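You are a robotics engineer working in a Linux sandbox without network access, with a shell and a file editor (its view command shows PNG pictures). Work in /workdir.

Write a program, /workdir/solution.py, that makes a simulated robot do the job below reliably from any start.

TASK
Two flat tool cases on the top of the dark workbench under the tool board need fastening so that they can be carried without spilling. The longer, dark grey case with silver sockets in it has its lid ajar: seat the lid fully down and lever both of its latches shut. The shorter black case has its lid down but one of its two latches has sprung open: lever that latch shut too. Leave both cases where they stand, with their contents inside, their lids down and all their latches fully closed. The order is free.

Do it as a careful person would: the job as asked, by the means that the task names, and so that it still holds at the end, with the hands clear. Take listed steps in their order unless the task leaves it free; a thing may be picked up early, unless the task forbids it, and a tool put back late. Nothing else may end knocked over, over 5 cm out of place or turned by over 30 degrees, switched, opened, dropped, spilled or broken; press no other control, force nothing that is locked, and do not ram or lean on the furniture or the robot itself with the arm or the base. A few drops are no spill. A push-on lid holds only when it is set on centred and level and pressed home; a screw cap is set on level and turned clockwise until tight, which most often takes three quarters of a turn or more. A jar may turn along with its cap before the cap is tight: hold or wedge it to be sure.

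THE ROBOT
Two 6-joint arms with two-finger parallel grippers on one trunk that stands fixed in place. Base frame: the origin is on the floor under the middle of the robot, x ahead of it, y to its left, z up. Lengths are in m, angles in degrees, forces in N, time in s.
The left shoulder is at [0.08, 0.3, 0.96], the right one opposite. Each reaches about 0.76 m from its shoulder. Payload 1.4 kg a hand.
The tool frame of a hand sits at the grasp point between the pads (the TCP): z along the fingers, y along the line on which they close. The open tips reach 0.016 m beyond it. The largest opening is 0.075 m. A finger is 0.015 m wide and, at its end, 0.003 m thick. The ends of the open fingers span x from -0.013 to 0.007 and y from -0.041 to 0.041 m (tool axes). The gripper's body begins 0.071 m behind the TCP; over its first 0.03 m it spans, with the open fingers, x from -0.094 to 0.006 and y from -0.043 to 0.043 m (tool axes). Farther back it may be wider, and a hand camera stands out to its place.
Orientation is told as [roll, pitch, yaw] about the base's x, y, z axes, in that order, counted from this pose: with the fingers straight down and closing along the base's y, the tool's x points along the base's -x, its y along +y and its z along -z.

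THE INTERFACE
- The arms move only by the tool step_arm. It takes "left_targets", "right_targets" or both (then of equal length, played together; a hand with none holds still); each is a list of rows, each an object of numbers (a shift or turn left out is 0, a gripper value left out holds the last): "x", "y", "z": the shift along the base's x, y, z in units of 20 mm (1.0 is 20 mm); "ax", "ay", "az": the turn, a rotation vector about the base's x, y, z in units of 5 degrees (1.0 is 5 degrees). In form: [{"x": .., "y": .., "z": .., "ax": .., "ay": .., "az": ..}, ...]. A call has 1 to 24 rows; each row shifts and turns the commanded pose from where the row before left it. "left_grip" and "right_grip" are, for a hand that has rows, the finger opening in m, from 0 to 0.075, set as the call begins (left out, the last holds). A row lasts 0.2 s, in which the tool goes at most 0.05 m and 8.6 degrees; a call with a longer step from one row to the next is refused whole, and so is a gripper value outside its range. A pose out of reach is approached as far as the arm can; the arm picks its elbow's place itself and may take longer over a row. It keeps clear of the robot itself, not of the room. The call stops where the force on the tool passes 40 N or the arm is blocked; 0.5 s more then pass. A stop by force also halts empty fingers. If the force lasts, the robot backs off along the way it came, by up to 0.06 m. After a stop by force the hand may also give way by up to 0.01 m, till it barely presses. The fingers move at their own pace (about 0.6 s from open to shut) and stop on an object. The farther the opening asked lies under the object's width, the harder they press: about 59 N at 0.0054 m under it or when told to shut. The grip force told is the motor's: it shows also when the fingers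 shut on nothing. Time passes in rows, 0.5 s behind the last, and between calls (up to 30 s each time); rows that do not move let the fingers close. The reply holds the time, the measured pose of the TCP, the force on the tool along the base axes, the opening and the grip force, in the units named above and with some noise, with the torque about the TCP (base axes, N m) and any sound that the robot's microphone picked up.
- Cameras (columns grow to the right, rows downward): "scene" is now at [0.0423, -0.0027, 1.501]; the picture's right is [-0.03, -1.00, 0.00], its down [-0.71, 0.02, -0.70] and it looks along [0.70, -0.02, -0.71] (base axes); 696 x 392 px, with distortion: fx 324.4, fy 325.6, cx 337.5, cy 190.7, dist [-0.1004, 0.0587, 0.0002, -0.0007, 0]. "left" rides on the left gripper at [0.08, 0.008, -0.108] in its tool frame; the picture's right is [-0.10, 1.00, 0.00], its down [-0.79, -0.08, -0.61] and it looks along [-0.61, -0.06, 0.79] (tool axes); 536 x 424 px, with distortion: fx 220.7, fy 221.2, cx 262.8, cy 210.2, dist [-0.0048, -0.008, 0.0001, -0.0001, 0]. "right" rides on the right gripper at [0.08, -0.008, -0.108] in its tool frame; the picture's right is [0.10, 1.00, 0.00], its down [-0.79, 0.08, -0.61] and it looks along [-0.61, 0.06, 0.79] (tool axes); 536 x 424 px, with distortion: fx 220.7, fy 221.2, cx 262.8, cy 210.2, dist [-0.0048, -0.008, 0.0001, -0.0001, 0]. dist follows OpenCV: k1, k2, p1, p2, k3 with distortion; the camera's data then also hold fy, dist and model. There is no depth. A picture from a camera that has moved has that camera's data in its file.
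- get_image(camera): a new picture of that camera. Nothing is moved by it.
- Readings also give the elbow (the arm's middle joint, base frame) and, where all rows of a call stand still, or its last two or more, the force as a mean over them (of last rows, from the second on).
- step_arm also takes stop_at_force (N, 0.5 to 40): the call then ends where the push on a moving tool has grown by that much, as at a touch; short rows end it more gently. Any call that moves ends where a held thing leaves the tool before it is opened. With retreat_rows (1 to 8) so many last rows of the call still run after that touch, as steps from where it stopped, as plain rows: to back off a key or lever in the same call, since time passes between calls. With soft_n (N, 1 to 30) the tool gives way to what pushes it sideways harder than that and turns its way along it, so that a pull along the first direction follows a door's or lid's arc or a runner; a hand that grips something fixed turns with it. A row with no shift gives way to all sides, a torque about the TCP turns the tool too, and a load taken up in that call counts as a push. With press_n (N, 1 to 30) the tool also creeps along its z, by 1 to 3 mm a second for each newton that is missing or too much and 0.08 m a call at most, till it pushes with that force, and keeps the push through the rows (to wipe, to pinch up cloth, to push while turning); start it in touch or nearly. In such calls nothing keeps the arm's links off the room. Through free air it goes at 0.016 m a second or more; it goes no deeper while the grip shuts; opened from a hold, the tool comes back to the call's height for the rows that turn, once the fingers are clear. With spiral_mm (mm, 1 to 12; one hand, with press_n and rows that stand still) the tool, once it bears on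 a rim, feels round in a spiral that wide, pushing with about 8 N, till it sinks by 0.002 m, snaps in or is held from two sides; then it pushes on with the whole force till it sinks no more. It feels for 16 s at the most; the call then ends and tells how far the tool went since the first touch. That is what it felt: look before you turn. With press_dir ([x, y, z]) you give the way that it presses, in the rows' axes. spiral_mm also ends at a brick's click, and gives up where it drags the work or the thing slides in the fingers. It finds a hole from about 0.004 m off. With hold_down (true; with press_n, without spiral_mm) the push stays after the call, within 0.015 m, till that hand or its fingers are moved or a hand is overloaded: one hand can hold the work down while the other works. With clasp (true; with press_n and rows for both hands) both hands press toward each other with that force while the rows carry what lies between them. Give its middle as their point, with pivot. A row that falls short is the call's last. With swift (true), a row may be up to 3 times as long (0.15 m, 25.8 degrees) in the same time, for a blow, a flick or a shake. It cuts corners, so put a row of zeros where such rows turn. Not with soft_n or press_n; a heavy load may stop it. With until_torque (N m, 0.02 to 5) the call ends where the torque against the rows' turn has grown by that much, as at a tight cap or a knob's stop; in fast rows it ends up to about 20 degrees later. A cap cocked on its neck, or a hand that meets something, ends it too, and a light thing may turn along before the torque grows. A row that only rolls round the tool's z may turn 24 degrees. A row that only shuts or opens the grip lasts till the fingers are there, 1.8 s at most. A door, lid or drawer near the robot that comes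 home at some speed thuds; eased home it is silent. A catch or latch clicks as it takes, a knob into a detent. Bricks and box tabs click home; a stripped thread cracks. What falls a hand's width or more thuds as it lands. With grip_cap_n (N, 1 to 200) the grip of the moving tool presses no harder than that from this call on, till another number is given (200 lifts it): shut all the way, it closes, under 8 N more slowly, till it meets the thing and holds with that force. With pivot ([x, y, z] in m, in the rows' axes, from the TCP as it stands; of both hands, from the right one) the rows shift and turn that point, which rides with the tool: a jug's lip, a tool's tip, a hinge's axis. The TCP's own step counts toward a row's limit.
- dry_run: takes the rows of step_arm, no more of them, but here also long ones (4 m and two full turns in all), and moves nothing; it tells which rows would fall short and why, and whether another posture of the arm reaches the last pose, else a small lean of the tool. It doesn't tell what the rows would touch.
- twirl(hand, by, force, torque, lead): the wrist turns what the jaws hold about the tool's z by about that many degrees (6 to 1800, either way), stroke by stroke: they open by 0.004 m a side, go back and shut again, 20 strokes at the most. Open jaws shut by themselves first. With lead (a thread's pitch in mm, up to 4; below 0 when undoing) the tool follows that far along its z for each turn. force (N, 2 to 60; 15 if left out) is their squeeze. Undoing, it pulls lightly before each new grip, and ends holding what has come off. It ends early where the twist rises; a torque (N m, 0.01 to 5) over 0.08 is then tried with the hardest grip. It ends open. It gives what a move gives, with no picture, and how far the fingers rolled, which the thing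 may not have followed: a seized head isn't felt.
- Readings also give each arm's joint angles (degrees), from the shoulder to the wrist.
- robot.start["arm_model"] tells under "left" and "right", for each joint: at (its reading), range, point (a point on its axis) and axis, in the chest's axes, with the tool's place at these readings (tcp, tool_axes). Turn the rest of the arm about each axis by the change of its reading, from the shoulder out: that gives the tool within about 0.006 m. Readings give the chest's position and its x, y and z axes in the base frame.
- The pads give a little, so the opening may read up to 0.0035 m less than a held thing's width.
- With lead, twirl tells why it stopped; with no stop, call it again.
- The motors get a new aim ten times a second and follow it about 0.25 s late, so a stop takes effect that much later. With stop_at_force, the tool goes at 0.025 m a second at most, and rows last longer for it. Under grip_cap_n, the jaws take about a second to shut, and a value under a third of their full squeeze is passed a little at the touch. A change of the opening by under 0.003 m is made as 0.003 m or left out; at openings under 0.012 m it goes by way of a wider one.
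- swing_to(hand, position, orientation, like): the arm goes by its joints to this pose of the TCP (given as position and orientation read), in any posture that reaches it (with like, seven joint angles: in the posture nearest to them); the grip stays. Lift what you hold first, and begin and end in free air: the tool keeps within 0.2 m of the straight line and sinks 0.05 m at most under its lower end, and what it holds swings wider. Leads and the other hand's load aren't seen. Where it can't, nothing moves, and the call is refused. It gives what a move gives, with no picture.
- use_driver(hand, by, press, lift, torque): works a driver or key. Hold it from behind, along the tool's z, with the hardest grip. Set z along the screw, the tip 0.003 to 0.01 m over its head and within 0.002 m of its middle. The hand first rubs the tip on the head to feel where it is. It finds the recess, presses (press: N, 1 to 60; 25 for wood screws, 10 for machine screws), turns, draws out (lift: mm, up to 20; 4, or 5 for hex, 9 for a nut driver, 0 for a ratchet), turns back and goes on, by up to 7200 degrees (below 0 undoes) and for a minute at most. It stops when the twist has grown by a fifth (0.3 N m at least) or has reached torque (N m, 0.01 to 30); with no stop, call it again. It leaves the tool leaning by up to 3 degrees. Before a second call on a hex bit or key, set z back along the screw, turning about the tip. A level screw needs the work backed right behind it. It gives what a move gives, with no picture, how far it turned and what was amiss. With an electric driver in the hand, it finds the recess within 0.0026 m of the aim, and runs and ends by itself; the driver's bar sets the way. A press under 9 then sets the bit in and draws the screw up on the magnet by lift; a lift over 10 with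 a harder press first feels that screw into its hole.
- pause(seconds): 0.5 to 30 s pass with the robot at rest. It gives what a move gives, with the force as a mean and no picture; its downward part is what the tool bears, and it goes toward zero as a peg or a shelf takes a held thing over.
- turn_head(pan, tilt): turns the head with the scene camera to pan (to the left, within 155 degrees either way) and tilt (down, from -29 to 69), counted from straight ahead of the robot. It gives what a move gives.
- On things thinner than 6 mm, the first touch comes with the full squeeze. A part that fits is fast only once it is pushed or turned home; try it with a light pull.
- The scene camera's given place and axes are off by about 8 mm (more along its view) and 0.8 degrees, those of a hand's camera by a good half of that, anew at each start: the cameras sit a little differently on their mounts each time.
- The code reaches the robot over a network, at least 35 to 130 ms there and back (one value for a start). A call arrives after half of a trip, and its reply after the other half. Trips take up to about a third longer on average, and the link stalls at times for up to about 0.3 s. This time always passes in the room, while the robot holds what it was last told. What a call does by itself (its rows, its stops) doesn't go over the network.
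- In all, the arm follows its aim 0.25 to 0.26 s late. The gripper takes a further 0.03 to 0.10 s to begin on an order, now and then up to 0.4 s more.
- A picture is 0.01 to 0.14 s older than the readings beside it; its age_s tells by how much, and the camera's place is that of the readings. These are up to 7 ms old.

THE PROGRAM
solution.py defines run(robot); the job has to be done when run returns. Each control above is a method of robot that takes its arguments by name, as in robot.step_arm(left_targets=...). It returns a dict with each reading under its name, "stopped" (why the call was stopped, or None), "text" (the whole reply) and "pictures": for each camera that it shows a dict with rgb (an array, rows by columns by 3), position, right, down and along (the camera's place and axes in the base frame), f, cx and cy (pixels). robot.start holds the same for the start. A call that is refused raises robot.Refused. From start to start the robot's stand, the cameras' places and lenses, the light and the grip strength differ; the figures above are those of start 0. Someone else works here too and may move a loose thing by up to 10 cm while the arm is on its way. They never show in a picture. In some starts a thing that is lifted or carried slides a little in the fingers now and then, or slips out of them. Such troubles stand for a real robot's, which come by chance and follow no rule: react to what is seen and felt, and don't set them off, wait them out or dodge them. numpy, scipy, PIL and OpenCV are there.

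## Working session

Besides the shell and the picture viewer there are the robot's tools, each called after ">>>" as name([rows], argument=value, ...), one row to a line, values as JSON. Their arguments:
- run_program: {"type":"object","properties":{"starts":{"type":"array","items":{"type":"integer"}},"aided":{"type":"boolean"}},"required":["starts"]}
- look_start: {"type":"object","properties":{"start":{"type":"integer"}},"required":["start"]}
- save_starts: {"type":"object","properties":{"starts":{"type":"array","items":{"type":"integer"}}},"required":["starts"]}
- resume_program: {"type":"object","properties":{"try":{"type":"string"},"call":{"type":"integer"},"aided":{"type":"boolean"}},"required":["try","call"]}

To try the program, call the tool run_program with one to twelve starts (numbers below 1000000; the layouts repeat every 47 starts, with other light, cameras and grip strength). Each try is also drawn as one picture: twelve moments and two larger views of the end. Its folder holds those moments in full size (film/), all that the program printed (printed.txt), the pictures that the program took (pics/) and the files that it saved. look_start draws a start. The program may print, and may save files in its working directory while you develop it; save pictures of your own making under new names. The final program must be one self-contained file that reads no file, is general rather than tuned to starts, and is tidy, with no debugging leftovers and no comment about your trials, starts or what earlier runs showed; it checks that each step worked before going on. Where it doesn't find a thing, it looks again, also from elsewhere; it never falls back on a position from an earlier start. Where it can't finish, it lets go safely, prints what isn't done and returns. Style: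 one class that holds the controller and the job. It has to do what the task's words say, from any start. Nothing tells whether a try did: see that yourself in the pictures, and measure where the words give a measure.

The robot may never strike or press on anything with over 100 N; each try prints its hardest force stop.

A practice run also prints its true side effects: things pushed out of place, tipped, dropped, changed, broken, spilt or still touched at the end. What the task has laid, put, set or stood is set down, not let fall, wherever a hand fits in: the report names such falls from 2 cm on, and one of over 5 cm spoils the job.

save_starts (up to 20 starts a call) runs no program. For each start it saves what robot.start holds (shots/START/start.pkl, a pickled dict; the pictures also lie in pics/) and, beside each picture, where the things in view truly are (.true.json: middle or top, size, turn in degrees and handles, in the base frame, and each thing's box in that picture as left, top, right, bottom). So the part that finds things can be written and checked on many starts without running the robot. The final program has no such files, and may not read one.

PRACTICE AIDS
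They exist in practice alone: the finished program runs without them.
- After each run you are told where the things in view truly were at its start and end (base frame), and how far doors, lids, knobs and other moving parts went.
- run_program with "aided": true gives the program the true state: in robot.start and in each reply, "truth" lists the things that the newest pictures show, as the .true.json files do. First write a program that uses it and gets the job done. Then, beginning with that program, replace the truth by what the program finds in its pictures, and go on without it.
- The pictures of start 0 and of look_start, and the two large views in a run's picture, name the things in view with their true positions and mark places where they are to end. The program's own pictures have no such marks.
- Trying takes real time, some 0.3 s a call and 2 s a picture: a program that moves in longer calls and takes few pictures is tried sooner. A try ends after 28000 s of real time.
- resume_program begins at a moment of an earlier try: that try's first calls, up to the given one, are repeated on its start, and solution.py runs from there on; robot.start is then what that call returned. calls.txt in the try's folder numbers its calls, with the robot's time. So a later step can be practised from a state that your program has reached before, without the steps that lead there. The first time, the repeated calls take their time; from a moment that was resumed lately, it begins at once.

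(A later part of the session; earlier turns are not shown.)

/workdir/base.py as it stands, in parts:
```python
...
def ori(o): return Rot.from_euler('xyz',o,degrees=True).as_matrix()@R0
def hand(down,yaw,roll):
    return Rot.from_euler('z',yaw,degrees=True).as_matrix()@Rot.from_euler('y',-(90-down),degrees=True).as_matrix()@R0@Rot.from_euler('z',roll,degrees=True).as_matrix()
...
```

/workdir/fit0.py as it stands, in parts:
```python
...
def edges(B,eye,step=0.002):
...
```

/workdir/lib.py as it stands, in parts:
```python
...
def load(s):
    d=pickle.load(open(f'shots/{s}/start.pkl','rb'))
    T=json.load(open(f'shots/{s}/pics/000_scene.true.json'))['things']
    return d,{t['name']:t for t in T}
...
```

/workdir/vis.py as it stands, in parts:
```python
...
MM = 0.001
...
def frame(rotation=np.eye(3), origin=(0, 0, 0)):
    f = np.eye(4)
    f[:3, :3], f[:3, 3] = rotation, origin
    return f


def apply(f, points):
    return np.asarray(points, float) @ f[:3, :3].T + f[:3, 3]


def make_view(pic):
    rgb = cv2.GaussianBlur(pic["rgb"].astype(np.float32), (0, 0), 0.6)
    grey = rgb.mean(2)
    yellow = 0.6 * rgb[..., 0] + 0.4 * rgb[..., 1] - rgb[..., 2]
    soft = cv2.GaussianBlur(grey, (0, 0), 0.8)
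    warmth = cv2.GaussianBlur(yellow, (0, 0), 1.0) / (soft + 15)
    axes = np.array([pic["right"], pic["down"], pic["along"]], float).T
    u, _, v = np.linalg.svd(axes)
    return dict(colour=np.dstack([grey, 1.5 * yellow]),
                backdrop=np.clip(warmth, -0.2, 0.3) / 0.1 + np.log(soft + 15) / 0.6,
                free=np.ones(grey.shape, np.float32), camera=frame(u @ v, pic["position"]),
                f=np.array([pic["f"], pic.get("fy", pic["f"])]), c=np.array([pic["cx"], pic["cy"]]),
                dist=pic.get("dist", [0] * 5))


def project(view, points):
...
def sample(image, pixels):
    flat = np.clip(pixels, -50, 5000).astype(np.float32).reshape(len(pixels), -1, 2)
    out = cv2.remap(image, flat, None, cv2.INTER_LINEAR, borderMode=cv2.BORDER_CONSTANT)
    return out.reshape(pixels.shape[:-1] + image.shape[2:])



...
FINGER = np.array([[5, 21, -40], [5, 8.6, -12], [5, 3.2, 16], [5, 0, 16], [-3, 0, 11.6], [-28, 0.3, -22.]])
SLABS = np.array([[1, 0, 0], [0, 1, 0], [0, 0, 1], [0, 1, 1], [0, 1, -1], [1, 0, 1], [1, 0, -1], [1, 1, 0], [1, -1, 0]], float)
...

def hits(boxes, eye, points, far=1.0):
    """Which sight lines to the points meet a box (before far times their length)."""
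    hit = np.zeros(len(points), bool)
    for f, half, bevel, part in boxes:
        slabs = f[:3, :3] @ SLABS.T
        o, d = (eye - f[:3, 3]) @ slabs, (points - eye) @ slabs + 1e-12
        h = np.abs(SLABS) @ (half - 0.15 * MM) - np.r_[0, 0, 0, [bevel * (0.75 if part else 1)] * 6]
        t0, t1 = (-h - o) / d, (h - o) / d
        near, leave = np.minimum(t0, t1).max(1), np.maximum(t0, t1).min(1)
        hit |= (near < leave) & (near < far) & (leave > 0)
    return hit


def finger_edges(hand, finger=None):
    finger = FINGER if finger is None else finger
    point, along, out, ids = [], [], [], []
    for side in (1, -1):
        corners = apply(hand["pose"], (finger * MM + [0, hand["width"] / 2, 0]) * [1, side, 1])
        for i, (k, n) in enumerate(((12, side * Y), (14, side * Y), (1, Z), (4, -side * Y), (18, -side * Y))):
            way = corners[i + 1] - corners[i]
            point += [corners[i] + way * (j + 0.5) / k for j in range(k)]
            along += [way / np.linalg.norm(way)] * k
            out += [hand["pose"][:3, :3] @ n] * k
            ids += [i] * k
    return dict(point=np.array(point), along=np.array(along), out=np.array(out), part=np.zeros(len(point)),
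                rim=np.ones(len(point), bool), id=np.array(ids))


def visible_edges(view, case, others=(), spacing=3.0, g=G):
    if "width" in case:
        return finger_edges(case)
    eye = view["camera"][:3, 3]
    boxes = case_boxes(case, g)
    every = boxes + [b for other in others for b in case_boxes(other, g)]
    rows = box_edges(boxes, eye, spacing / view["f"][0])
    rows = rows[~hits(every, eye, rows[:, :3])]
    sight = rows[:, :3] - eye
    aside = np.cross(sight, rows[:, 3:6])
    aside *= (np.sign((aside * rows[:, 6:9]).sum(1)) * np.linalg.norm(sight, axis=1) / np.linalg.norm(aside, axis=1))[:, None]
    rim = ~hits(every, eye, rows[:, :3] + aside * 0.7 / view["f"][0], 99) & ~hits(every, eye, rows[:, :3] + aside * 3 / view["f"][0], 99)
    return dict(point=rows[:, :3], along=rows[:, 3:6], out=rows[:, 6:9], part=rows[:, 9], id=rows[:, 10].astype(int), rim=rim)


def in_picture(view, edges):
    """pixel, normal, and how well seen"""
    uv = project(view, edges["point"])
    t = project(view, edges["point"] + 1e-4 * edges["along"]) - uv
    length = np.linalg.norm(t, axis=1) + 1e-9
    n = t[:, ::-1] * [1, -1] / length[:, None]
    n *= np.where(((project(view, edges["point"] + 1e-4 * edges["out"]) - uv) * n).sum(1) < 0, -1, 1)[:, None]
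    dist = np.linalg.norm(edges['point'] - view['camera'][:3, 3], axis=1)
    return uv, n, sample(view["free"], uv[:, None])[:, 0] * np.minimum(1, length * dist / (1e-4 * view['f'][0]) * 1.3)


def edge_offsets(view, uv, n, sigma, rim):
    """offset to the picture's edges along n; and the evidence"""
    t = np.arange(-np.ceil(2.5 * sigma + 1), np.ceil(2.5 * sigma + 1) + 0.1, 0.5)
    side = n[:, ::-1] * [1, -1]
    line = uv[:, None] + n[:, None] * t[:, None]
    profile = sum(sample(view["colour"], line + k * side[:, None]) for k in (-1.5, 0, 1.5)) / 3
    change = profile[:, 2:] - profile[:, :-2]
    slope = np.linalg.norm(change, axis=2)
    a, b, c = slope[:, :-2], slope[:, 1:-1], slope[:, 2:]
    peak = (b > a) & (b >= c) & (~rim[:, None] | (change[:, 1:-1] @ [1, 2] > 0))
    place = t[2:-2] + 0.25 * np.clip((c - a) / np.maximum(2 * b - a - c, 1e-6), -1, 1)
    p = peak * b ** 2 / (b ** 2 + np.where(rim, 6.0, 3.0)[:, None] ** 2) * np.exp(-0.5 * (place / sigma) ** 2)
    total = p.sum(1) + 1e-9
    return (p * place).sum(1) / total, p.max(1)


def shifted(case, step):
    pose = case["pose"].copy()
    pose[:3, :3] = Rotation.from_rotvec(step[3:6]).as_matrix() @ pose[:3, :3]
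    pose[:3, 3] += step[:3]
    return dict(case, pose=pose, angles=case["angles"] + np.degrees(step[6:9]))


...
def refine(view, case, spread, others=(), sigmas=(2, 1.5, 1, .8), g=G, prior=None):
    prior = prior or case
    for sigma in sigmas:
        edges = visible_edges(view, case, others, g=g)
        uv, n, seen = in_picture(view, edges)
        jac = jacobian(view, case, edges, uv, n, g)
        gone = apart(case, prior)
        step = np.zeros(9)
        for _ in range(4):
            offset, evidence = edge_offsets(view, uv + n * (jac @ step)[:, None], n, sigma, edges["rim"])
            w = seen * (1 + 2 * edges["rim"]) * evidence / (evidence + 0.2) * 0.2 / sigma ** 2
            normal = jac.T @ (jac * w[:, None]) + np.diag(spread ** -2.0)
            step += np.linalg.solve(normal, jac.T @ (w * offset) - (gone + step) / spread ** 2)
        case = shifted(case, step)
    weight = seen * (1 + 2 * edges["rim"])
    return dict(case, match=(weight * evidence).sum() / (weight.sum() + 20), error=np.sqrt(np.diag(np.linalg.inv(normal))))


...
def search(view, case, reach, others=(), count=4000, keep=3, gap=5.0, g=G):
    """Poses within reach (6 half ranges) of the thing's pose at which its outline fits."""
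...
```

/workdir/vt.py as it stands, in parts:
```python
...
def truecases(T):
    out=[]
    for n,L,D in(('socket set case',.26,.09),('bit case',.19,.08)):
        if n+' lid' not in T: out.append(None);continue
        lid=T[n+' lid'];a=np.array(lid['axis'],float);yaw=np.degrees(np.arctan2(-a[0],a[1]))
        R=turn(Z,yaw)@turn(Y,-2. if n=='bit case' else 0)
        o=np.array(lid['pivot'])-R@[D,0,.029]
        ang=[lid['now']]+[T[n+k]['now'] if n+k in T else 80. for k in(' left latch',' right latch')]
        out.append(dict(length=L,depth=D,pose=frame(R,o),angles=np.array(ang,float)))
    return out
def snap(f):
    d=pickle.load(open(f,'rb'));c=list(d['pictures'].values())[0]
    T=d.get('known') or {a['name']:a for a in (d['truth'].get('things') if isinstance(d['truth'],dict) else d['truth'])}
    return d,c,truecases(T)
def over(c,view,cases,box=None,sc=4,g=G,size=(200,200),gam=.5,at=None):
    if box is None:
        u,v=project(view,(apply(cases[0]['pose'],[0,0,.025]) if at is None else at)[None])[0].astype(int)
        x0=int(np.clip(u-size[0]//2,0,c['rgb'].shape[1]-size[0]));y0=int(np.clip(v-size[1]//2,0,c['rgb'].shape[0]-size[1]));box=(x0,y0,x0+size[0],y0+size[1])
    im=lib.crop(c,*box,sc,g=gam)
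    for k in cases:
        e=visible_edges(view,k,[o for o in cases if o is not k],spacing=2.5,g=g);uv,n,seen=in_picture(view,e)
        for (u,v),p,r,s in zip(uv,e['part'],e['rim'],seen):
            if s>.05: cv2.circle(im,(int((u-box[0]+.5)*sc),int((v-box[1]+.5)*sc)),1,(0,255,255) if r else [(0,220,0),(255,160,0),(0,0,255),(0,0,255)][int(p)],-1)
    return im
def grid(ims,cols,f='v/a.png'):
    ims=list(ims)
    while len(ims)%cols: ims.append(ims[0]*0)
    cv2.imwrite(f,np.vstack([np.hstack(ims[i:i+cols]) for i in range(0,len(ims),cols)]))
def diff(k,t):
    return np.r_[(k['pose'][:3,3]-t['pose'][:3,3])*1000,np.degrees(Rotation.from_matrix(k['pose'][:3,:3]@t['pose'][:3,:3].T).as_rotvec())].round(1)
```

View /workdir/v/a.png

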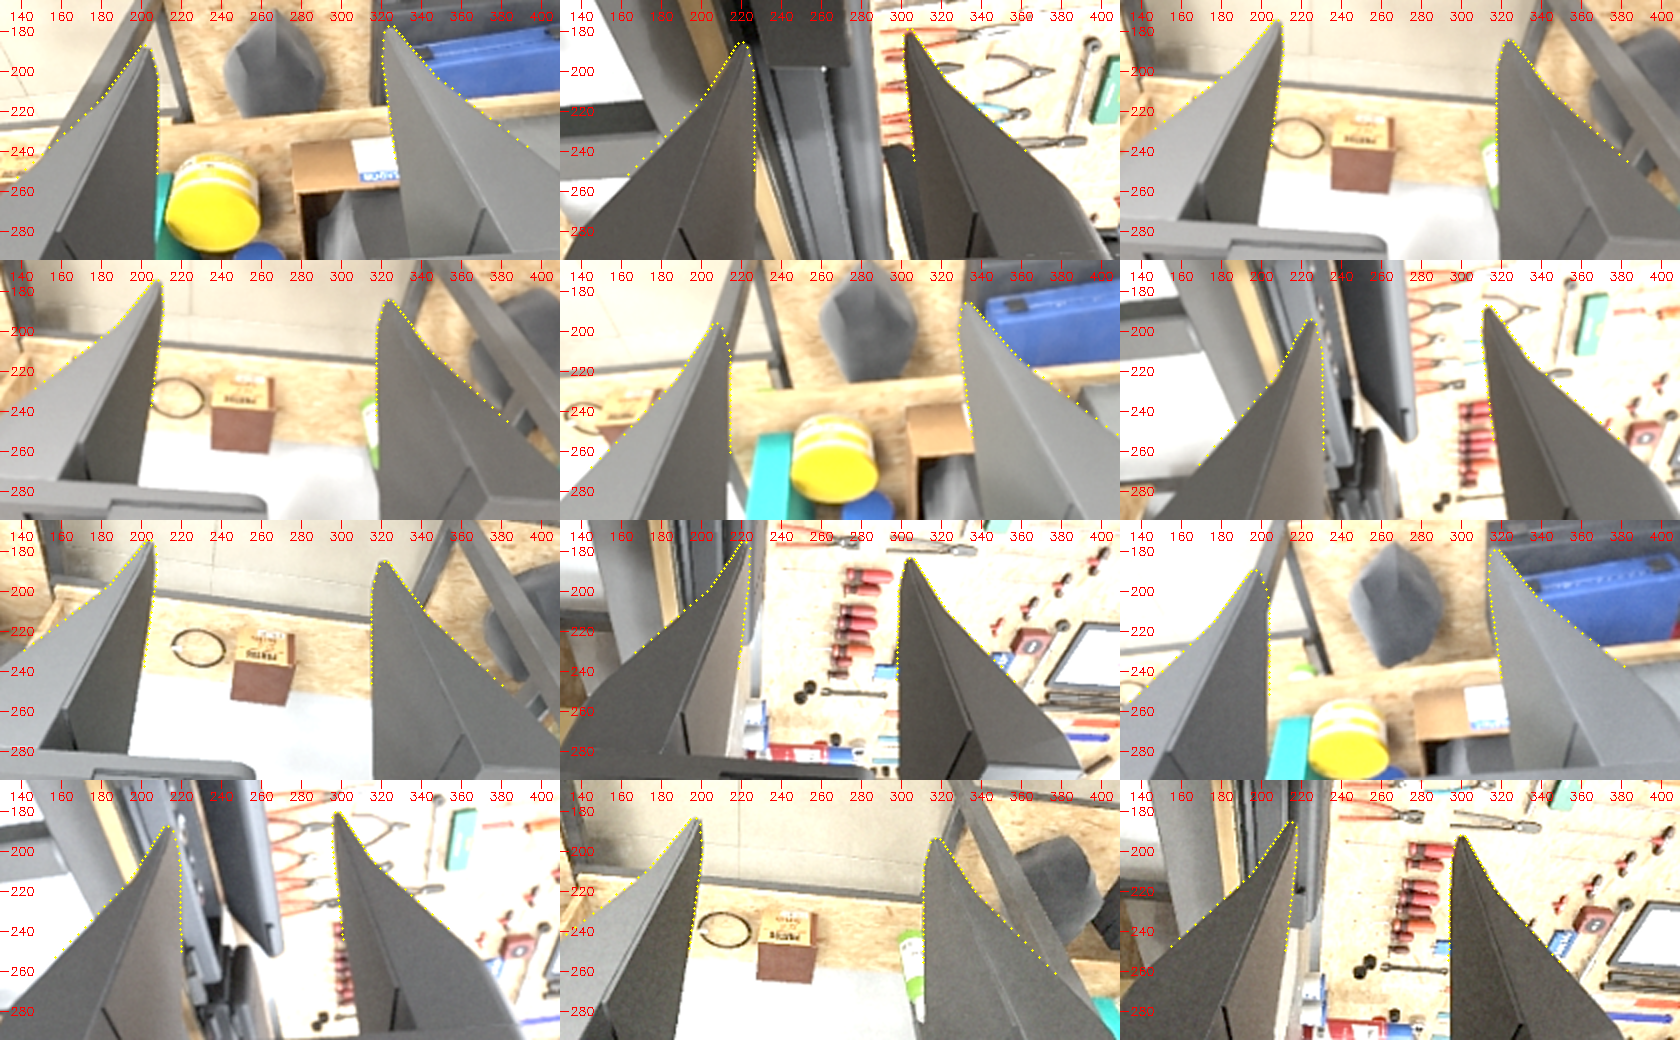

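```bash
cd /workdir && sed -i 's/^FINGER = .*/FINGER = np.array([[6.4, 18.8, -40], [6.3, 7.2, -12], [6, 2.4, 16], [5.2, 0, 16], [-7.2, 0.2, 16.3], [-28, 0.5, -9.2]])/' vis.py && cat >> vis.py <<'E'


def mask_fingers(view, hand):
    """Marks the part of a hand camera's picture that its own gripper covers."""
    cover = np.zeros(view["free"].shape, np.uint8)
    for side in (1, -1):
        outline = np.vstack([[6.4, 30, -60], FINGER, [-50, 1, -40]]) * MM + [0, hand["width"] / 2, 0]
        cv2.fillPoly(cover, [project(view, apply(hand["pose"], outline * [1, side, 1])).round().astype(np.int32)], 1)
    cover[int(project(view, apply(hand["pose"], [0.006, 0, -0.046]))[1]):] = 1
    view["free"] *= 1 - cv2.dilate(cover, np.ones((7, 7), np.uint8))
E
sed -i 's/free=np.ones(grey.shape, np.float32)/free=np.pad(np.ones(np.subtract(grey.shape, 8), np.float32), 4)/' vis.py
cat >> vt.py <<'E'
from base import ori
import os,re
def handview(f,H):
    d,c,cases=snap(f);h='left' if f.endswith('left.pkl') else 'right';s=int(re.search(r'_start(\d+)',f).group(1))
    v=make_view(c);tool=frame(ori(d[h+'_orientation']),d[h+'_position'])
    v['camera']=tool@H[s,h]
    mask_fingers(v,dict(pose=tool,width=max(d[h+'_gripper_width']-.002*(d[h+'_gripper_width']<.002),0)))
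    return d,c,v,cases,tool
def mounts(files):
    "camera in the tool frame for each start and hand, from the best picture"
    M=pickle.load(open('M.pk','rb')) if os.path.exists('M.pk') else {};Q={}
    for f in files:
        h='left' if f.endswith('left.pkl') else 'right';s=int(re.search(r'_start(\d+)',f).group(1))
        if (s,h) in M: continue
        d,c=lib.pic(f)
        if d[h+'_gripper_width']<.04: continue
        v=make_view(c);v['camera']=np.linalg.inv(frame(ori(d[h+'_orientation']),d[h+'_position']))@v['camera']
        b=dict(pose=frame(),angles=np.zeros(3),width=d[h+'_gripper_width']);sp=np.r_[[.005]*3,[.005]*3,[1]*3]
        k=max([refine(v,x,sp,prior=b) for x in search(v,b,np.r_[[.012]*3,0,0,0],count=2500,keep=2,gap=3)],key=lambda x:x['match'])
        Q.setdefault((s,h),[]).append((k['match'],np.linalg.inv(k['pose'])@v['camera']))
    for k,q in Q.items():
        M[k]=max(q,key=lambda a:a[0])[1];print(k,[(round(m,2),np.linalg.inv(p)[:3,3].round(4)*1000) for m,p in q])
    pickle.dump(M,open('M.pk','wb'));return M
E
cat > t_e.py <<'E'
from vt import *
import time
fs=sorted(glob.glob('runs/025_start[12]/snap_*[tt].pkl'))+['runs/021_start0/snap_01_straddle_left.pkl','runs/014_start0/snap_00_a_left.pkl','runs/023_start0/snap_00_after_left.pkl']
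M=mounts(fs);ims=[];out={}
sp=np.r_[[.02]*3,[.08]*3,[.001]*3]
for f in fs:
    d,c,v,(S,B),tool=handview(f,M)
    tgt,oth=(B,S) if re.search('_[ABD]_right',f) else (S,B)
    t=time.time();best=None;pr=shifted(tgt,np.r_[0,0,.01,0,-.06,0,0,0,0]);oo=[shifted(oth,np.r_[0,0,.01,0,-.06,0,0,0,0])] if oth else []
    cand=[refine(v,k,sp,oo,prior=pr) for k in search(v,pr,np.r_[.025,.025,.025,.07,.07,.07],oo)]
    k=max(cand,key=lambda x:x['match']);out[f]=k
    print(f[5:],diff(k,tgt),np.array([[x['outline'],x['match']] for x in cand]).round(2).tolist(),'%.1f'%(time.time()-t))
    ims.append(over(c,v,[k],sc=2,size=(150,200),at=apply(tool,[0,0,.05])))
grid(ims,7);pickle.dump(out,open('fits.pk','wb'))
E
python3 t_e.py
```

```text
(1, 'left') [(np.float64(0.65), array([  4.2,   2.7, 128.1])), (np.float64(0.61), array([  4.2,   2.6, 127.9])), (np.float64(0.51), array([  7.4,   1.4, 142.1])), (np.float64(0.44), array([  7.2,   1.3, 141.5]))]
(1, 'right') [(np.float64(0.45), array([ -2. ,  -4.1, 125.5])), (np.float64(0.51), array([  4.1,  -8.2, 159.5])), (np.float64(0.54), array([  2.8,  -7.4, 152.6])), (np.float64(0.46), array([  2. ,  -4.1, 126. ])), (np.float64(0.47), array([  1.4,  -4.2, 128.7])), (np.float64(0.47), array([  0.6,  -4.8, 133.4]))]
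(2, 'left') [(np.float64(0.64), array([ -3.9,  -3.1, 135.7])), (np.float64(0.62), array([ -4. ,  -2.7, 134.4])), (np.float64(0.54), array([ -3.6,  -3.4, 137.4])), (np.float64(0.64), array([ -4. ,  -2.7, 134.4]))]
(2, 'right') [(np.float64(0.48), array([  0.9,  -1.5, 158.9])), (np.float64(0.62), array([ -3.2,   0.6, 132.9])), (np.float64(0.57), array([ -3.2,   0.7, 132.8])), (np.float64(0.53), array([ -2.6,   1.1, 130.9])), (np.float64(0.48), array([ -1.4,   1.5, 125.1])), (np.float64(0.49), array([ -1.2,   1.5, 124.2]))]
(0, 'left') [(np.float64(0.47), array([  1.3,  -3.6, 137.7])), (np.float64(0.6), array([  0.1,  -3.1, 131.9])), (np.float64(0.44), array([ -3.7,  -5.5, 155.5]))]
025_start1/snap_01_A_left.pkl [ 16.9   0.7 -23.   -0.1  -0.5   1.5] [[0.66, 0.54], [0.65, 0.54], [0.35, 0.27]] 0.4
025_start1/snap_02_A_right.pkl [ -9.1  12.7 -23.6   0.4   1.5   1.3] [[0.65, 0.67], [0.65, 0.66], [0.64, 0.67]] 0.3
025_start1/snap_03_B_left.pkl [ -7.7   2.7 -10.9  -0.7   0.8   1.1] [[0.49, 0.3], [0.48, 0.35], [0.38, 0.32]] 0.4
025_start1/snap_04_B_right.pkl [  1.6   9.8 -24.7   0.1   1.9   1.7] [[0.63, 0.66], [0.62, 0.65], [0.57, 0.65]] 0.3
025_start1/snap_06_C_left.pkl [ 13.    0.6 -19.6  -0.8   2.8   1.4] [[0.61, 0.6], [0.38, 0.25], [0.38, 0.24]] 0.4
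025_start1/snap_08_D_left.pkl [  3.5   0.5 -19.5  -0.5   0.9  -0.1] [[0.62, 0.58], [0.62, 0.58], [0.4, 0.25]] 0.4
025_start1/snap_09_D_right.pkl [  1.   10.4 -22.8   0.4   0.9   2.1] [[0.61, 0.6], [0.6, 0.6], [0.6, 0.6]] 0.3
025_start1/snap_10_E_left.pkl [ 16.1  -3.4 -18.1  -1.2   1.5   2.7] [[0.65, 0.55], [0.45, 0.28], [0.44, 0.34]] 0.3
025_start1/snap_11_F_right.pkl [  2.4  -6.1 -12.8  -0.2  -0.    0.7] [[0.71, 0.62], [0.71, 0.62], [0.71, 0.62]] 0.3
025_start1/snap_12_G_right.pkl [  2.7  -5.1 -12.4   0.3   1.5   0.6] [[0.69, 0.64], [0.69, 0.64], [0.45, 0.36]] 0.3
025_start1/snap_14_H_right.pkl [ -5.5  -7.4 -11.8  -0.   -0.1   1.7] [[0.67, 0.62], [0.67, 0.62], [0.46, 0.31]] 0.4
025_start2/snap_01_A_left.pkl [ 17.4  -0.9 -21.5  -1.4  -0.    1.5] [[0.69, 0.6], [0.69, 0.6], [0.63, 0.6]] 0.3
025_start2/snap_02_A_right.pkl [  8.2   1.8 -13.5   1.5  -0.2   0.2] [[0.65, 0.69], [0.65, 0.69], [0.65, 0.69]] 0.3
025_start2/snap_03_B_left.pkl [-11.7   2.3  -7.8  -1.9   1.1   1.6] [[0.57, 0.37], [0.54, 0.37], [0.51, 0.36]] 0.4
025_start2/snap_04_B_right.pkl [  9.5   0.1 -11.    1.3   0.2   0.5] [[0.61, 0.66], [0.61, 0.65], [0.6, 0.65]] 0.3
025_start2/snap_06_C_left.pkl [ -8.2   1.7 -17.6  -1.6   1.5   2.2] [[0.69, 0.58], [0.69, 0.58], [0.67, 0.58]] 0.3
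025_start2/snap_08_D_left.pkl [ -2.1  -1.  -14.3  -1.8   1.6   1.4] [[0.64, 0.5], [0.64, 0.52], [0.63, 0.5]] 0.4
025_start2/snap_09_D_right.pkl [ 7.6  2.6 -9.5  1.   0.   0.5] [[0.66, 0.63], [0.66, 0.63], [0.66, 0.64]] 0.3
025_start2/snap_10_E_left.pkl [  5.2   0.1 -16.2  -2.3   2.4   0.1] [[0.64, 0.55], [0.64, 0.55], [0.64, 0.59]] 0.4
025_start2/snap_11_F_right.pkl [-17.8  -3.4   0.6   2.5  -1.1  -0.6] [[0.55, 0.49], [0.55, 0.38], [0.55, 0.39]] 0.3
025_start2/snap_12_G_right.pkl [ 3.6 -0.2 -6.5  1.5  0.8 -1.5] [[0.67, 0.6], [0.67, 0.59], [0.67, 0.59]] 0.4
025_start2/snap_14_H_right.pkl [ 1.8  4.5 -4.1  2.  -0.1 -2.5] [[0.64, 0.51], [0.64, 0.47], [0.63, 0.46]] 0.4
021_start0/snap_01_straddle_left.pkl [-9.2  2.9 14.1 -2.6 -2.3 -1.6] [[0.6, 0.49], [0.59, 0.49], [0.56, 0.49]] 0.4
014_start0/snap_00_a_left.pkl [-25.9   2.8  15.2  -2.3  -2.5   0. ] [[0.65, 0.48], [0.65, 0.48], [0.65, 0.49]] 0.4
023_start0/snap_00_after_left.pkl [-32.6  -0.3  17.7  -2.6  -2.1   2.4] [[0.63, 0.47], [0.63, 0.47], [0.62, 0.45]] 0.4
```

View /workdir/v/a.png

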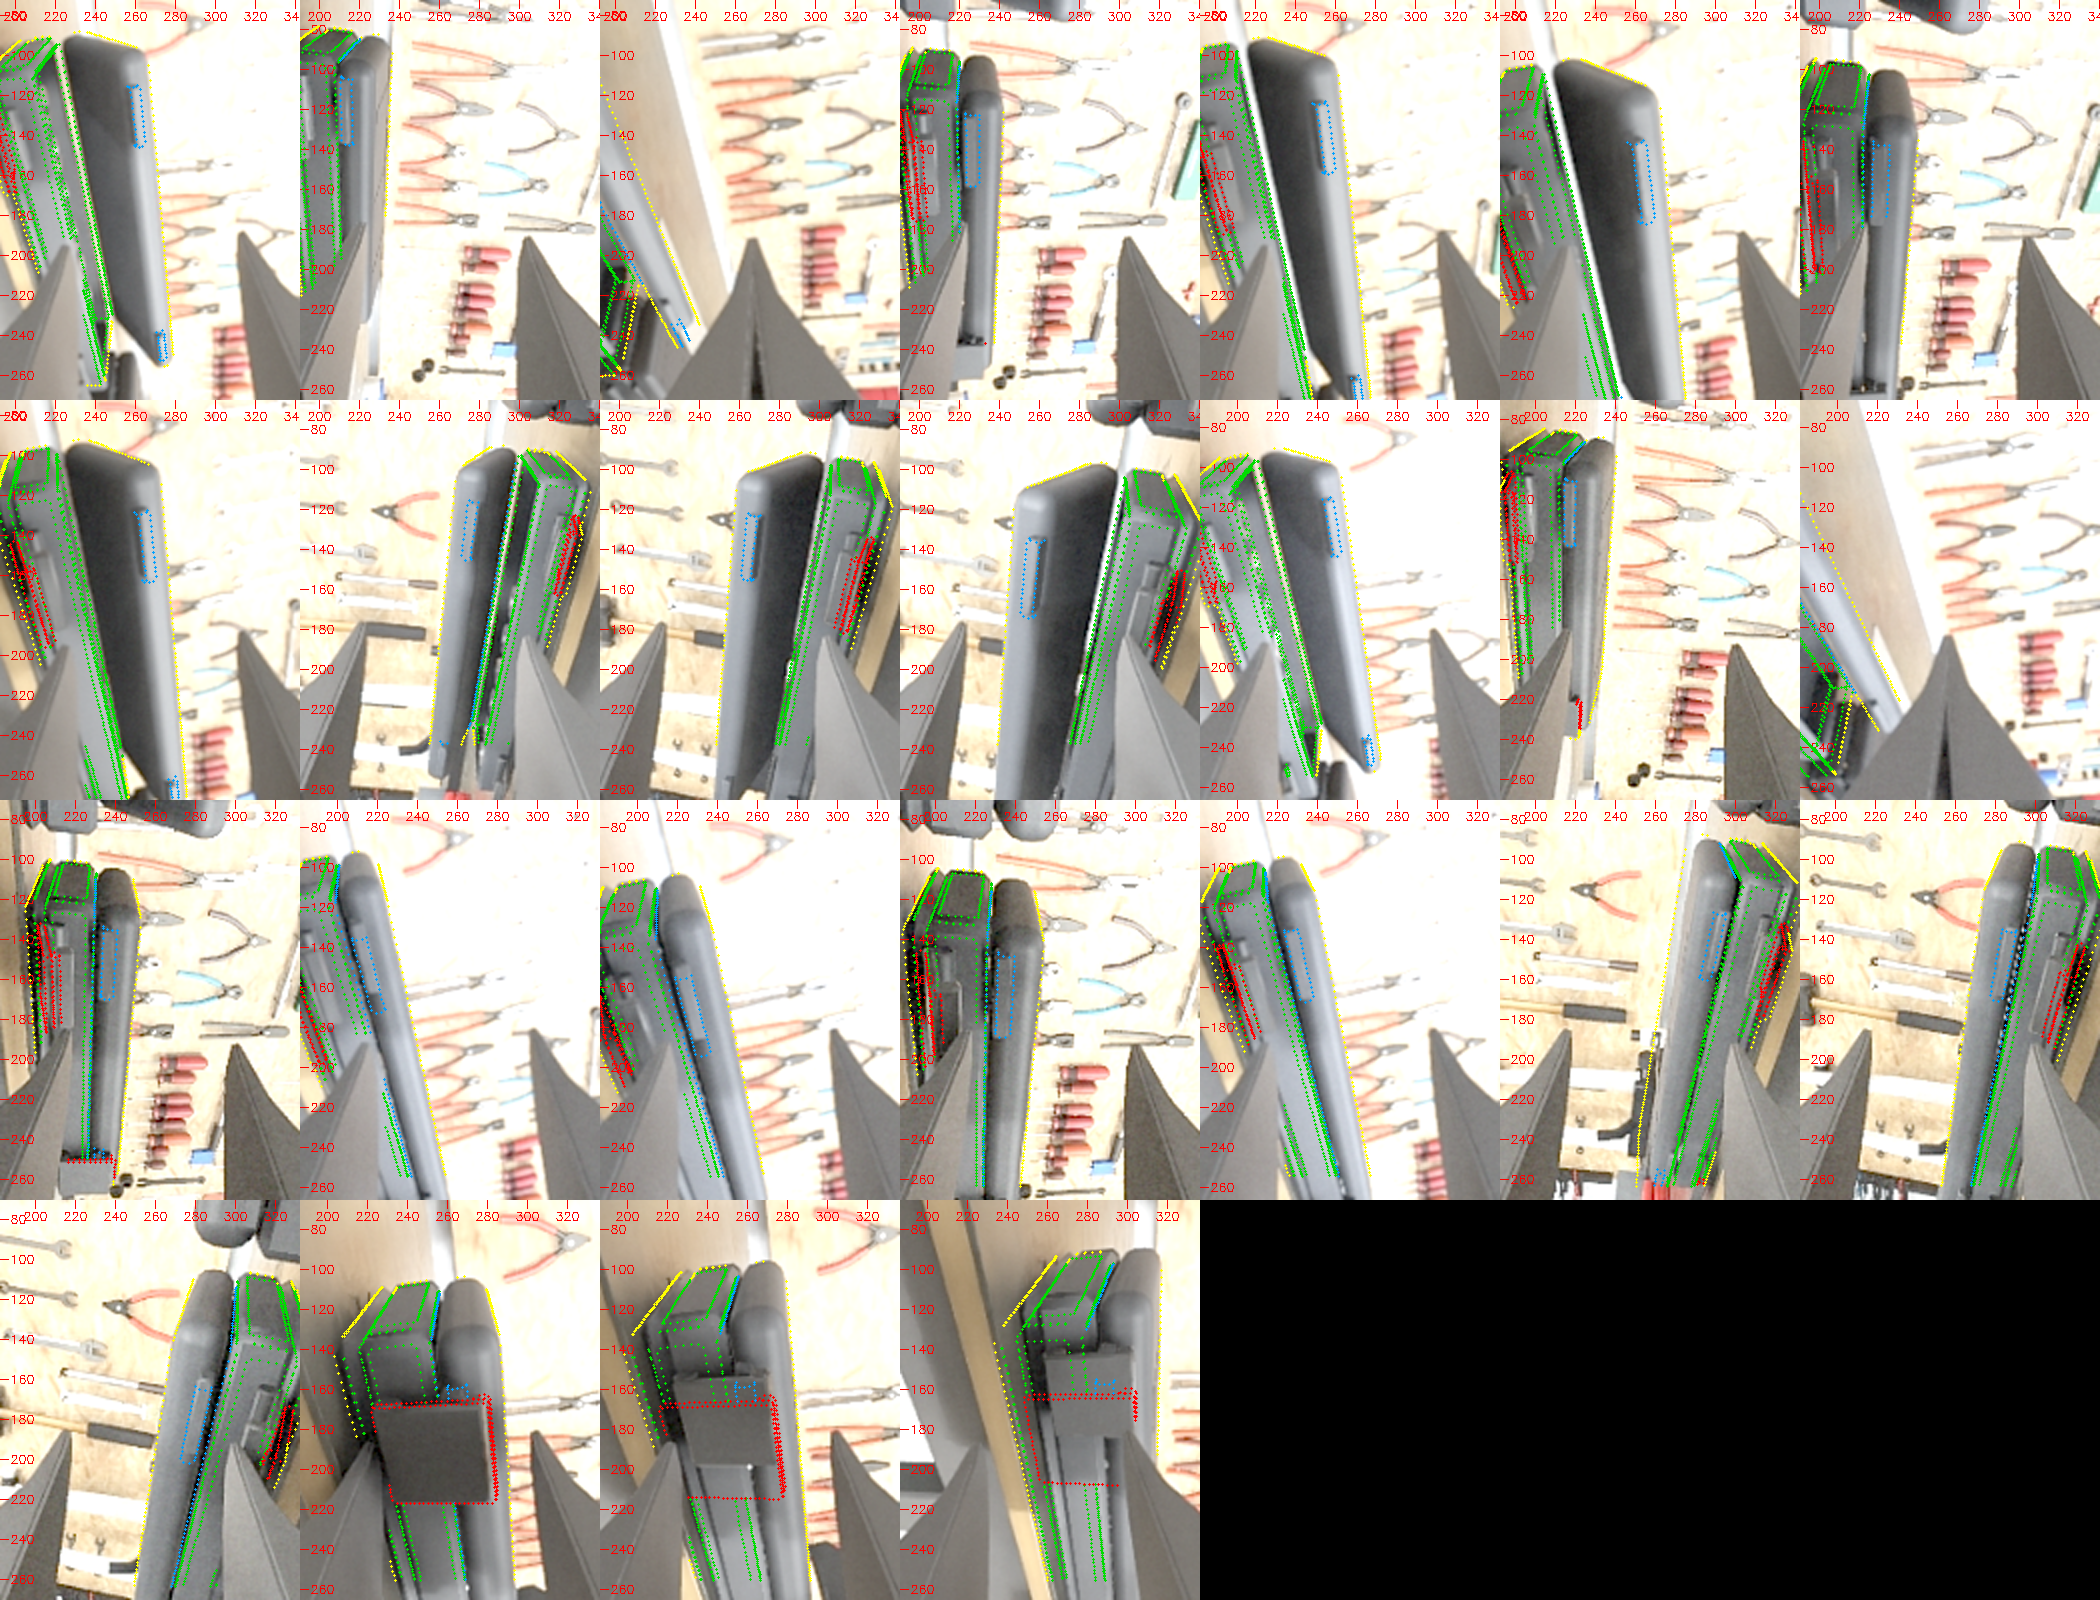

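```bash
cd /workdir && python3 - <<'E'
s=open('vis.py').read()
a=s.index("def hits(");b=s.index("def finger_edges(")
s=s[:a]+'''def cast(boxes, eye, points):
    """For the sight lines through the points: how far each gets (1 at the point), and how far up the face looks that it meets."""
    far, upward = np.full(len(points), np.inf), np.zeros(len(points))
    for f, half, bevel, part in boxes:
        slabs = f[:3, :3] @ SLABS.T
        o, d = (eye - f[:3, 3]) @ slabs, (points - eye) @ slabs + 1e-12
        h = np.abs(SLABS) @ (half - 0.05 * MM) - np.r_[0, 0, 0, [bevel * (0.75 if part else 1)] * 6]
        t0, t1 = (-h - o) / d, (h - o) / d
        entry = np.minimum(t0, t1)
        face, near = entry.argmax(1), entry.max(1)
        hit = (near < np.maximum(t0, t1).min(1)) & (near < far) & (near > 0)
        far[hit] = near[hit]
        upward[hit] = (-np.sign(d[np.arange(len(d)), face]) * slabs[2, face] / np.linalg.norm(SLABS, axis=1)[face])[hit]
    return far, upward


'''+s[b:]
s=s.replace("rim=np.ones(len(point), bool), id=np.array(ids))","rim=np.ones(len(point), bool), sign=np.ones(len(point)), weight=np.ones(len(point)), id=np.array(ids))")
a=s.index("    rows = rows[~hits(");b=s.index("def in_picture(")
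s=s[:a]+'''    rows = rows[(sample(view["free"], project(view, rows[:, :3])[:, None])[:, 0] > 0)]
    rows = rows[(cast(every, eye, rows[:, :3])[0] > 0.997) & ((rows[:, :3] - case["pose"][:3, 3]) @ case["pose"][:3, 2] > 2 * MM)]
    sight = rows[:, :3] - eye
    aside = np.cross(sight, rows[:, 3:6])
    pixel = np.linalg.norm(sight, axis=1) / view["f"][0]
    aside *= (np.sign((aside * rows[:, 6:9]).sum(1)) * pixel / np.linalg.norm(aside, axis=1))[:, None]
    far, upward = (a.reshape(3, -1) for a in cast(every, eye, np.vstack([rows[:, :3] + k * aside for k in (-1.2, 1.2, 3)])))
    rim = np.isinf(far[1:]).all(0) & (aside @ case["pose"][:3, 2] > -0.7 * pixel)
    shade = np.where(np.isinf(far[:2]), -0.7, np.minimum(upward[:2], 0.3))
    sign = np.where(rim, 1, np.sign(shade[1] - shade[0]) * (np.abs(shade[1] - shade[0]) > 0.5) * np.isfinite(far[1]))
    return dict(point=rows[:, :3], along=rows[:, 3:6], out=aside / pixel[:, None], part=rows[:, 9], id=rows[:, 10].astype(int),
                rim=rim, sign=sign, weight=np.where(rim, 2, np.where(sign != 0, 1, np.where(rows[:, 9] > 1, 1, 0.3))))


'''+s[b:]
s=s.replace('''return uv, n, sample(view["free"], uv[:, None])[:, 0] * np.minimum(1, length * dist / (1e-4 * view['f'][0]) * 1.3)''','''return uv, n, edges["weight"] * sample(view["free"], uv[:, None])[:, 0] * np.minimum(1, length * dist / (1e-4 * view['f'][0]) * 1.3)''')
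s=s.replace("def edge_offsets(view, uv, n, sigma, rim):","def edge_offsets(view, uv, n, sigma, edges):\n    rim, sign = edges['rim'], edges['sign']")
s=s.replace("(~rim[:, None] | (change[:, 1:-1] @ [1, 2] > 0))","(sign[:, None] * (change[:, 1:-1, 0] + 2 * rim[:, None] * change[:, 1:-1, 1]) >= 0)")
s=s.replace('sigma, edges["rim"])','sigma, edges)').replace('seen * (1 + 2 * edges["rim"]) * evidence','seen * evidence').replace('    weight = seen * (1 + 2 * edges["rim"])\n','').replace('(weight * evidence).sum() / (weight.sum() + 20)','(seen * evidence).sum() / (seen.sum() + 20)')
s=s.replace('''        uv, n, seen = in_picture(view, edges)
        jac =''','''        if len(edges["point"]) < 20:
            return dict(case, match=0.0)
        uv, n, seen = in_picture(view, edges)
        jac =''')
s+='''

def at_range(view, case, anchor, factor):
    """The thing moved along the line of sight to anchor."""
    return shifted(case, np.r_[(anchor - view["camera"][:3, 3]) * (factor - 1), np.zeros(6)])
'''
open('vis.py','w').write(s)
s=open('vt.py').read()
s=s.replace("for (u,v),p,r,s in zip(uv,e['part'],e['rim'],seen):","for (u,v),p,r,s,sg in zip(uv,e['part'],e['rim'],seen,e['sign']):").replace("[(0,220,0),(255,160,0),(0,0,255),(0,0,255)][int(p)]","(0,0,255) if p>1 else (0,220,0) if sg else (255,160,0)")
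s=s.replace("out.append(None);continue","out.append(None);continue")
s+='''
def fitcase(v,pr,oo,sp,g=G,reach=np.r_[.03,.03,.035,.07,.07,.07],verbose=False):
    k=search(v,pr,reach,oo,keep=3,g=g)[0]
    e=visible_edges(v,k,oo,g=g);P=e['point'][e['rim']];anchor=P[np.argsort(np.linalg.norm(P-v['camera'][:3,3],axis=1))[:len(P)//3]].mean(0)
    c=[]
    for fac in np.exp(np.arange(-.24,.25,.04)):
        s=at_range(v,k,anchor,fac);c.append(refine(v,s,np.r_[[.004]*3,sp[3:]],oo,sigmas=(2,1),g=g))
    if verbose: print(np.array([x['match'] for x in c]).round(2))
    c=sorted(c,key=lambda x:-x['match'])[:2]
    return max([refine(v,x,sp,oo,sigmas=(1,1,.8),prior=pr,g=g) for x in c],key=lambda x:x['match'])
'''
open('vt.py','w').write(s)
E
cat > t_e.py <<'E'
from vt import *
import time
fs=sorted(glob.glob('runs/025_start[12]/snap_*[tt].pkl'))+['runs/021_start0/snap_01_straddle_left.pkl','runs/014_start0/snap_00_a_left.pkl','runs/023_start0/snap_00_after_left.pkl']
M=mounts(fs);ims=[];out={}
sp=np.r_[[.02]*3,[.04]*3,[.001]*3]
for f in fs:
    d,c,v,(S,B),tool=handview(f,M)
    tgt,oth=(B,S) if re.search('_[ABD]_right',f) else (S,B)
    t=time.time();pr=tgt;oo=[oth] if oth else []
    k=fitcase(v,pr,oo,sp,verbose=True);out[f]=k
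    print(f[5:],diff(k,tgt),'%.2f'%k['match'],'%.1f'%(time.time()-t))
pickle.dump(out,open('fits.pk','wb'))
E
cat > t_show.py <<'E'
from vt import *
import sys
out=pickle.load(open('fits.pk','rb'));M=mounts([]);ims=[]
g=pickle.load(open('g.pk','rb')) if os.path.exists('g.pk') else G
for pat in sys.argv[1:]:
  for f,k in out.items():
    if re.search(pat,f):
        d,c,v,_,tool=handview(f,M);side=1 if tool[1,0]>0 else -1
        ims.append(over(c,v,[k],sc=5,size=(110,140),at=apply(k['pose'],[0,side*(k['length']*.37+.01),.025]),g=g))
grid(ims,3)
E
python3 t_e.py; python3 t_show.py 1/snap_0[89] 2/snap_14 start0
```

```text
[0.26 0.28 0.34 0.57 0.61 0.64 0.62 0.58 0.49 0.53 0.37 0.34 0.39]
025_start1/snap_01_A_left.pkl [ 11.6   1.2 -21.6  -0.2   2.7   0.9] 0.63 0.9
[0.38 0.54 0.6  0.63 0.67 0.69 0.69 0.66 0.56 0.52 0.53 0.49 0.47]
025_start1/snap_02_A_right.pkl [ -3.5  12.  -25.2   0.6   0.9   1.5] 0.65 0.7
[0.34 0.3  0.37 0.4  0.35 0.35 0.29 0.32 0.25 0.28 0.27 0.3  0.29]
025_start1/snap_03_B_left.pkl [-22.1   8.    3.7   0.8   4.4   2.2] 0.34 1.1
[0.46 0.36 0.39 0.42 0.61 0.61 0.59 0.58 0.55 0.53 0.52 0.48 0.47]
025_start1/snap_04_B_right.pkl [ -0.9  11.4 -24.7   0.1   0.3   0.5] 0.56 0.6
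[0.42 0.44 0.43 0.47 0.44 0.6  0.66 0.61 0.63 0.62 0.5  0.34 0.3 ]
025_start1/snap_06_C_left.pkl [ 17.1   2.2 -20.2  -0.7   0.2   0.4] 0.63 0.8
[0.27 0.34 0.42 0.49 0.48 0.47 0.52 0.53 0.62 0.62 0.41 0.44 0.48]
025_start1/snap_08_D_left.pkl [ 17.6  -3.5 -17.7  -0.9   0.4   0.9] 0.57 0.8
[0.34 0.41 0.36 0.3  0.52 0.52 0.44 0.45 0.43 0.32 0.34 0.33 0.35]
025_start1/snap_09_D_right.pkl [ -1.   12.3 -22.6   0.4   0.5   0.4] 0.50 0.6
[0.33 0.43 0.44 0.52 0.55 0.63 0.6  0.65 0.61 0.65 0.53 0.41 0.22]
025_start1/snap_10_E_left.pkl [ 18.6  -2.3 -18.4  -0.6   0.7   0.4] 0.63 0.8
[0.35 0.46 0.46 0.58 0.67 0.71 0.71 0.69 0.61 0.63 0.57 0.44 0.4 ]
025_start1/snap_11_F_right.pkl [  2.7  -6.2 -12.8  -0.2   0.    0.8] 0.66 0.8
[0.39 0.35 0.5  0.56 0.58 0.64 0.68 0.67 0.63 0.68 0.5  0.43 0.28]
025_start1/snap_12_G_right.pkl [ -1.5  -7.  -12.7  -0.2   3.1   1.7] 0.65 0.7
[0.32 0.31 0.43 0.5  0.53 0.55 0.63 0.62 0.65 0.61 0.52 0.45 0.3 ]
025_start1/snap_14_H_right.pkl [ 9.4 -3.7 -9.1  0.2  0.3  1.1] 0.65 0.7
[0.31 0.3  0.43 0.43 0.54 0.63 0.68 0.67 0.65 0.48 0.35 0.36 0.43]
025_start2/snap_01_A_left.pkl [ 11.4  -0.5 -20.   -1.6   2.6   1.1] 0.64 0.8
[0.38 0.4  0.51 0.58 0.63 0.68 0.68 0.66 0.49 0.56 0.56 0.52 0.41]
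025_start2/snap_02_A_right.pkl [  7.7   2.5 -12.8   1.6   0.4  -0.2] 0.68 0.6
[0.42 0.41 0.45 0.44 0.42 0.34 0.33 0.37 0.33 0.32 0.34 0.33 0.31]
025_start2/snap_03_B_left.pkl [-25.9   9.2   7.4  -0.5   5.    2.2] 0.42 0.9
[0.34 0.32 0.39 0.38 0.55 0.64 0.64 0.58 0.57 0.61 0.57 0.57 0.44]
025_start2/snap_04_B_right.pkl [ 10.5   0.2 -11.    1.2  -0.3  -0.3] 0.60 0.6
[0.33 0.27 0.5  0.52 0.54 0.55 0.41 0.35 0.42 0.53 0.48 0.49 0.48]
025_start2/snap_06_C_left.pkl [-19.7   7.4 -16.9  -1.7   3.1  -0.9] 0.50 0.6
[0.26 0.26 0.34 0.43 0.48 0.46 0.49 0.36 0.43 0.44 0.37 0.42 0.4 ]
025_start2/snap_08_D_left.pkl [ -9.9   1.6 -13.8  -2.2   0.3   0.5] 0.46 0.6
[0.36 0.35 0.37 0.47 0.51 0.6  0.62 0.62 0.63 0.48 0.41 0.41 0.37]
025_start2/snap_09_D_right.pkl [22.5 -1.6 -9.   1.4  0.1  1.2] 0.62 0.6
[0.45 0.42 0.43 0.44 0.43 0.4  0.39 0.46 0.47 0.36 0.42 0.35 0.41]
025_start2/snap_10_E_left.pkl [  5.1   1.5 -15.7  -2.1   1.4  -0.6] 0.56 0.7
[0.36 0.39 0.41 0.4  0.4  0.39 0.37 0.37 0.37 0.33 0.33 0.32 0.35]
025_start2/snap_11_F_right.pkl [-26.6  -5.1   8.    4.5   1.1   0.5] 0.38 0.8
[0.3  0.31 0.35 0.34 0.4  0.36 0.6  0.61 0.62 0.6  0.57 0.5  0.52]
025_start2/snap_12_G_right.pkl [12.3 -0.4 -7.8  1.2  0.2 -0.2] 0.58 0.7
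[0.23 0.25 0.38 0.37 0.39 0.36 0.51 0.56 0.55 0.55 0.48 0.38 0.59]
025_start2/snap_14_H_right.pkl [44.7 20.7 -7.1  1.5  4.4  2.2] 0.58 0.6
[0.35 0.35 0.26 0.22 0.22 0.21 0.21 0.17 0.17 0.17 0.15 0.14 0.12]
021_start0/snap_01_straddle_left.pkl [-13.2  11.2  11.5   1.4   1.   -6.4] 0.31 0.6
[0.19 0.19 0.21 0.2  0.22 0.23 0.2  0.26 0.24 0.23 0.17 0.19 0.2 ]
014_start0/snap_00_a_left.pkl [42.  -1.8 23.8 -2.6  3.3 -6.5] 0.25 0.7
[0.39 0.45 0.53 0.65 0.7  0.69 0.63 0.6  0.59 0.54 0.33 0.43 0.31]
023_start0/snap_00_after_left.pkl [-13.8   0.1  18.6  -2.5  -1.3  -0.9] 0.66 0.7
```

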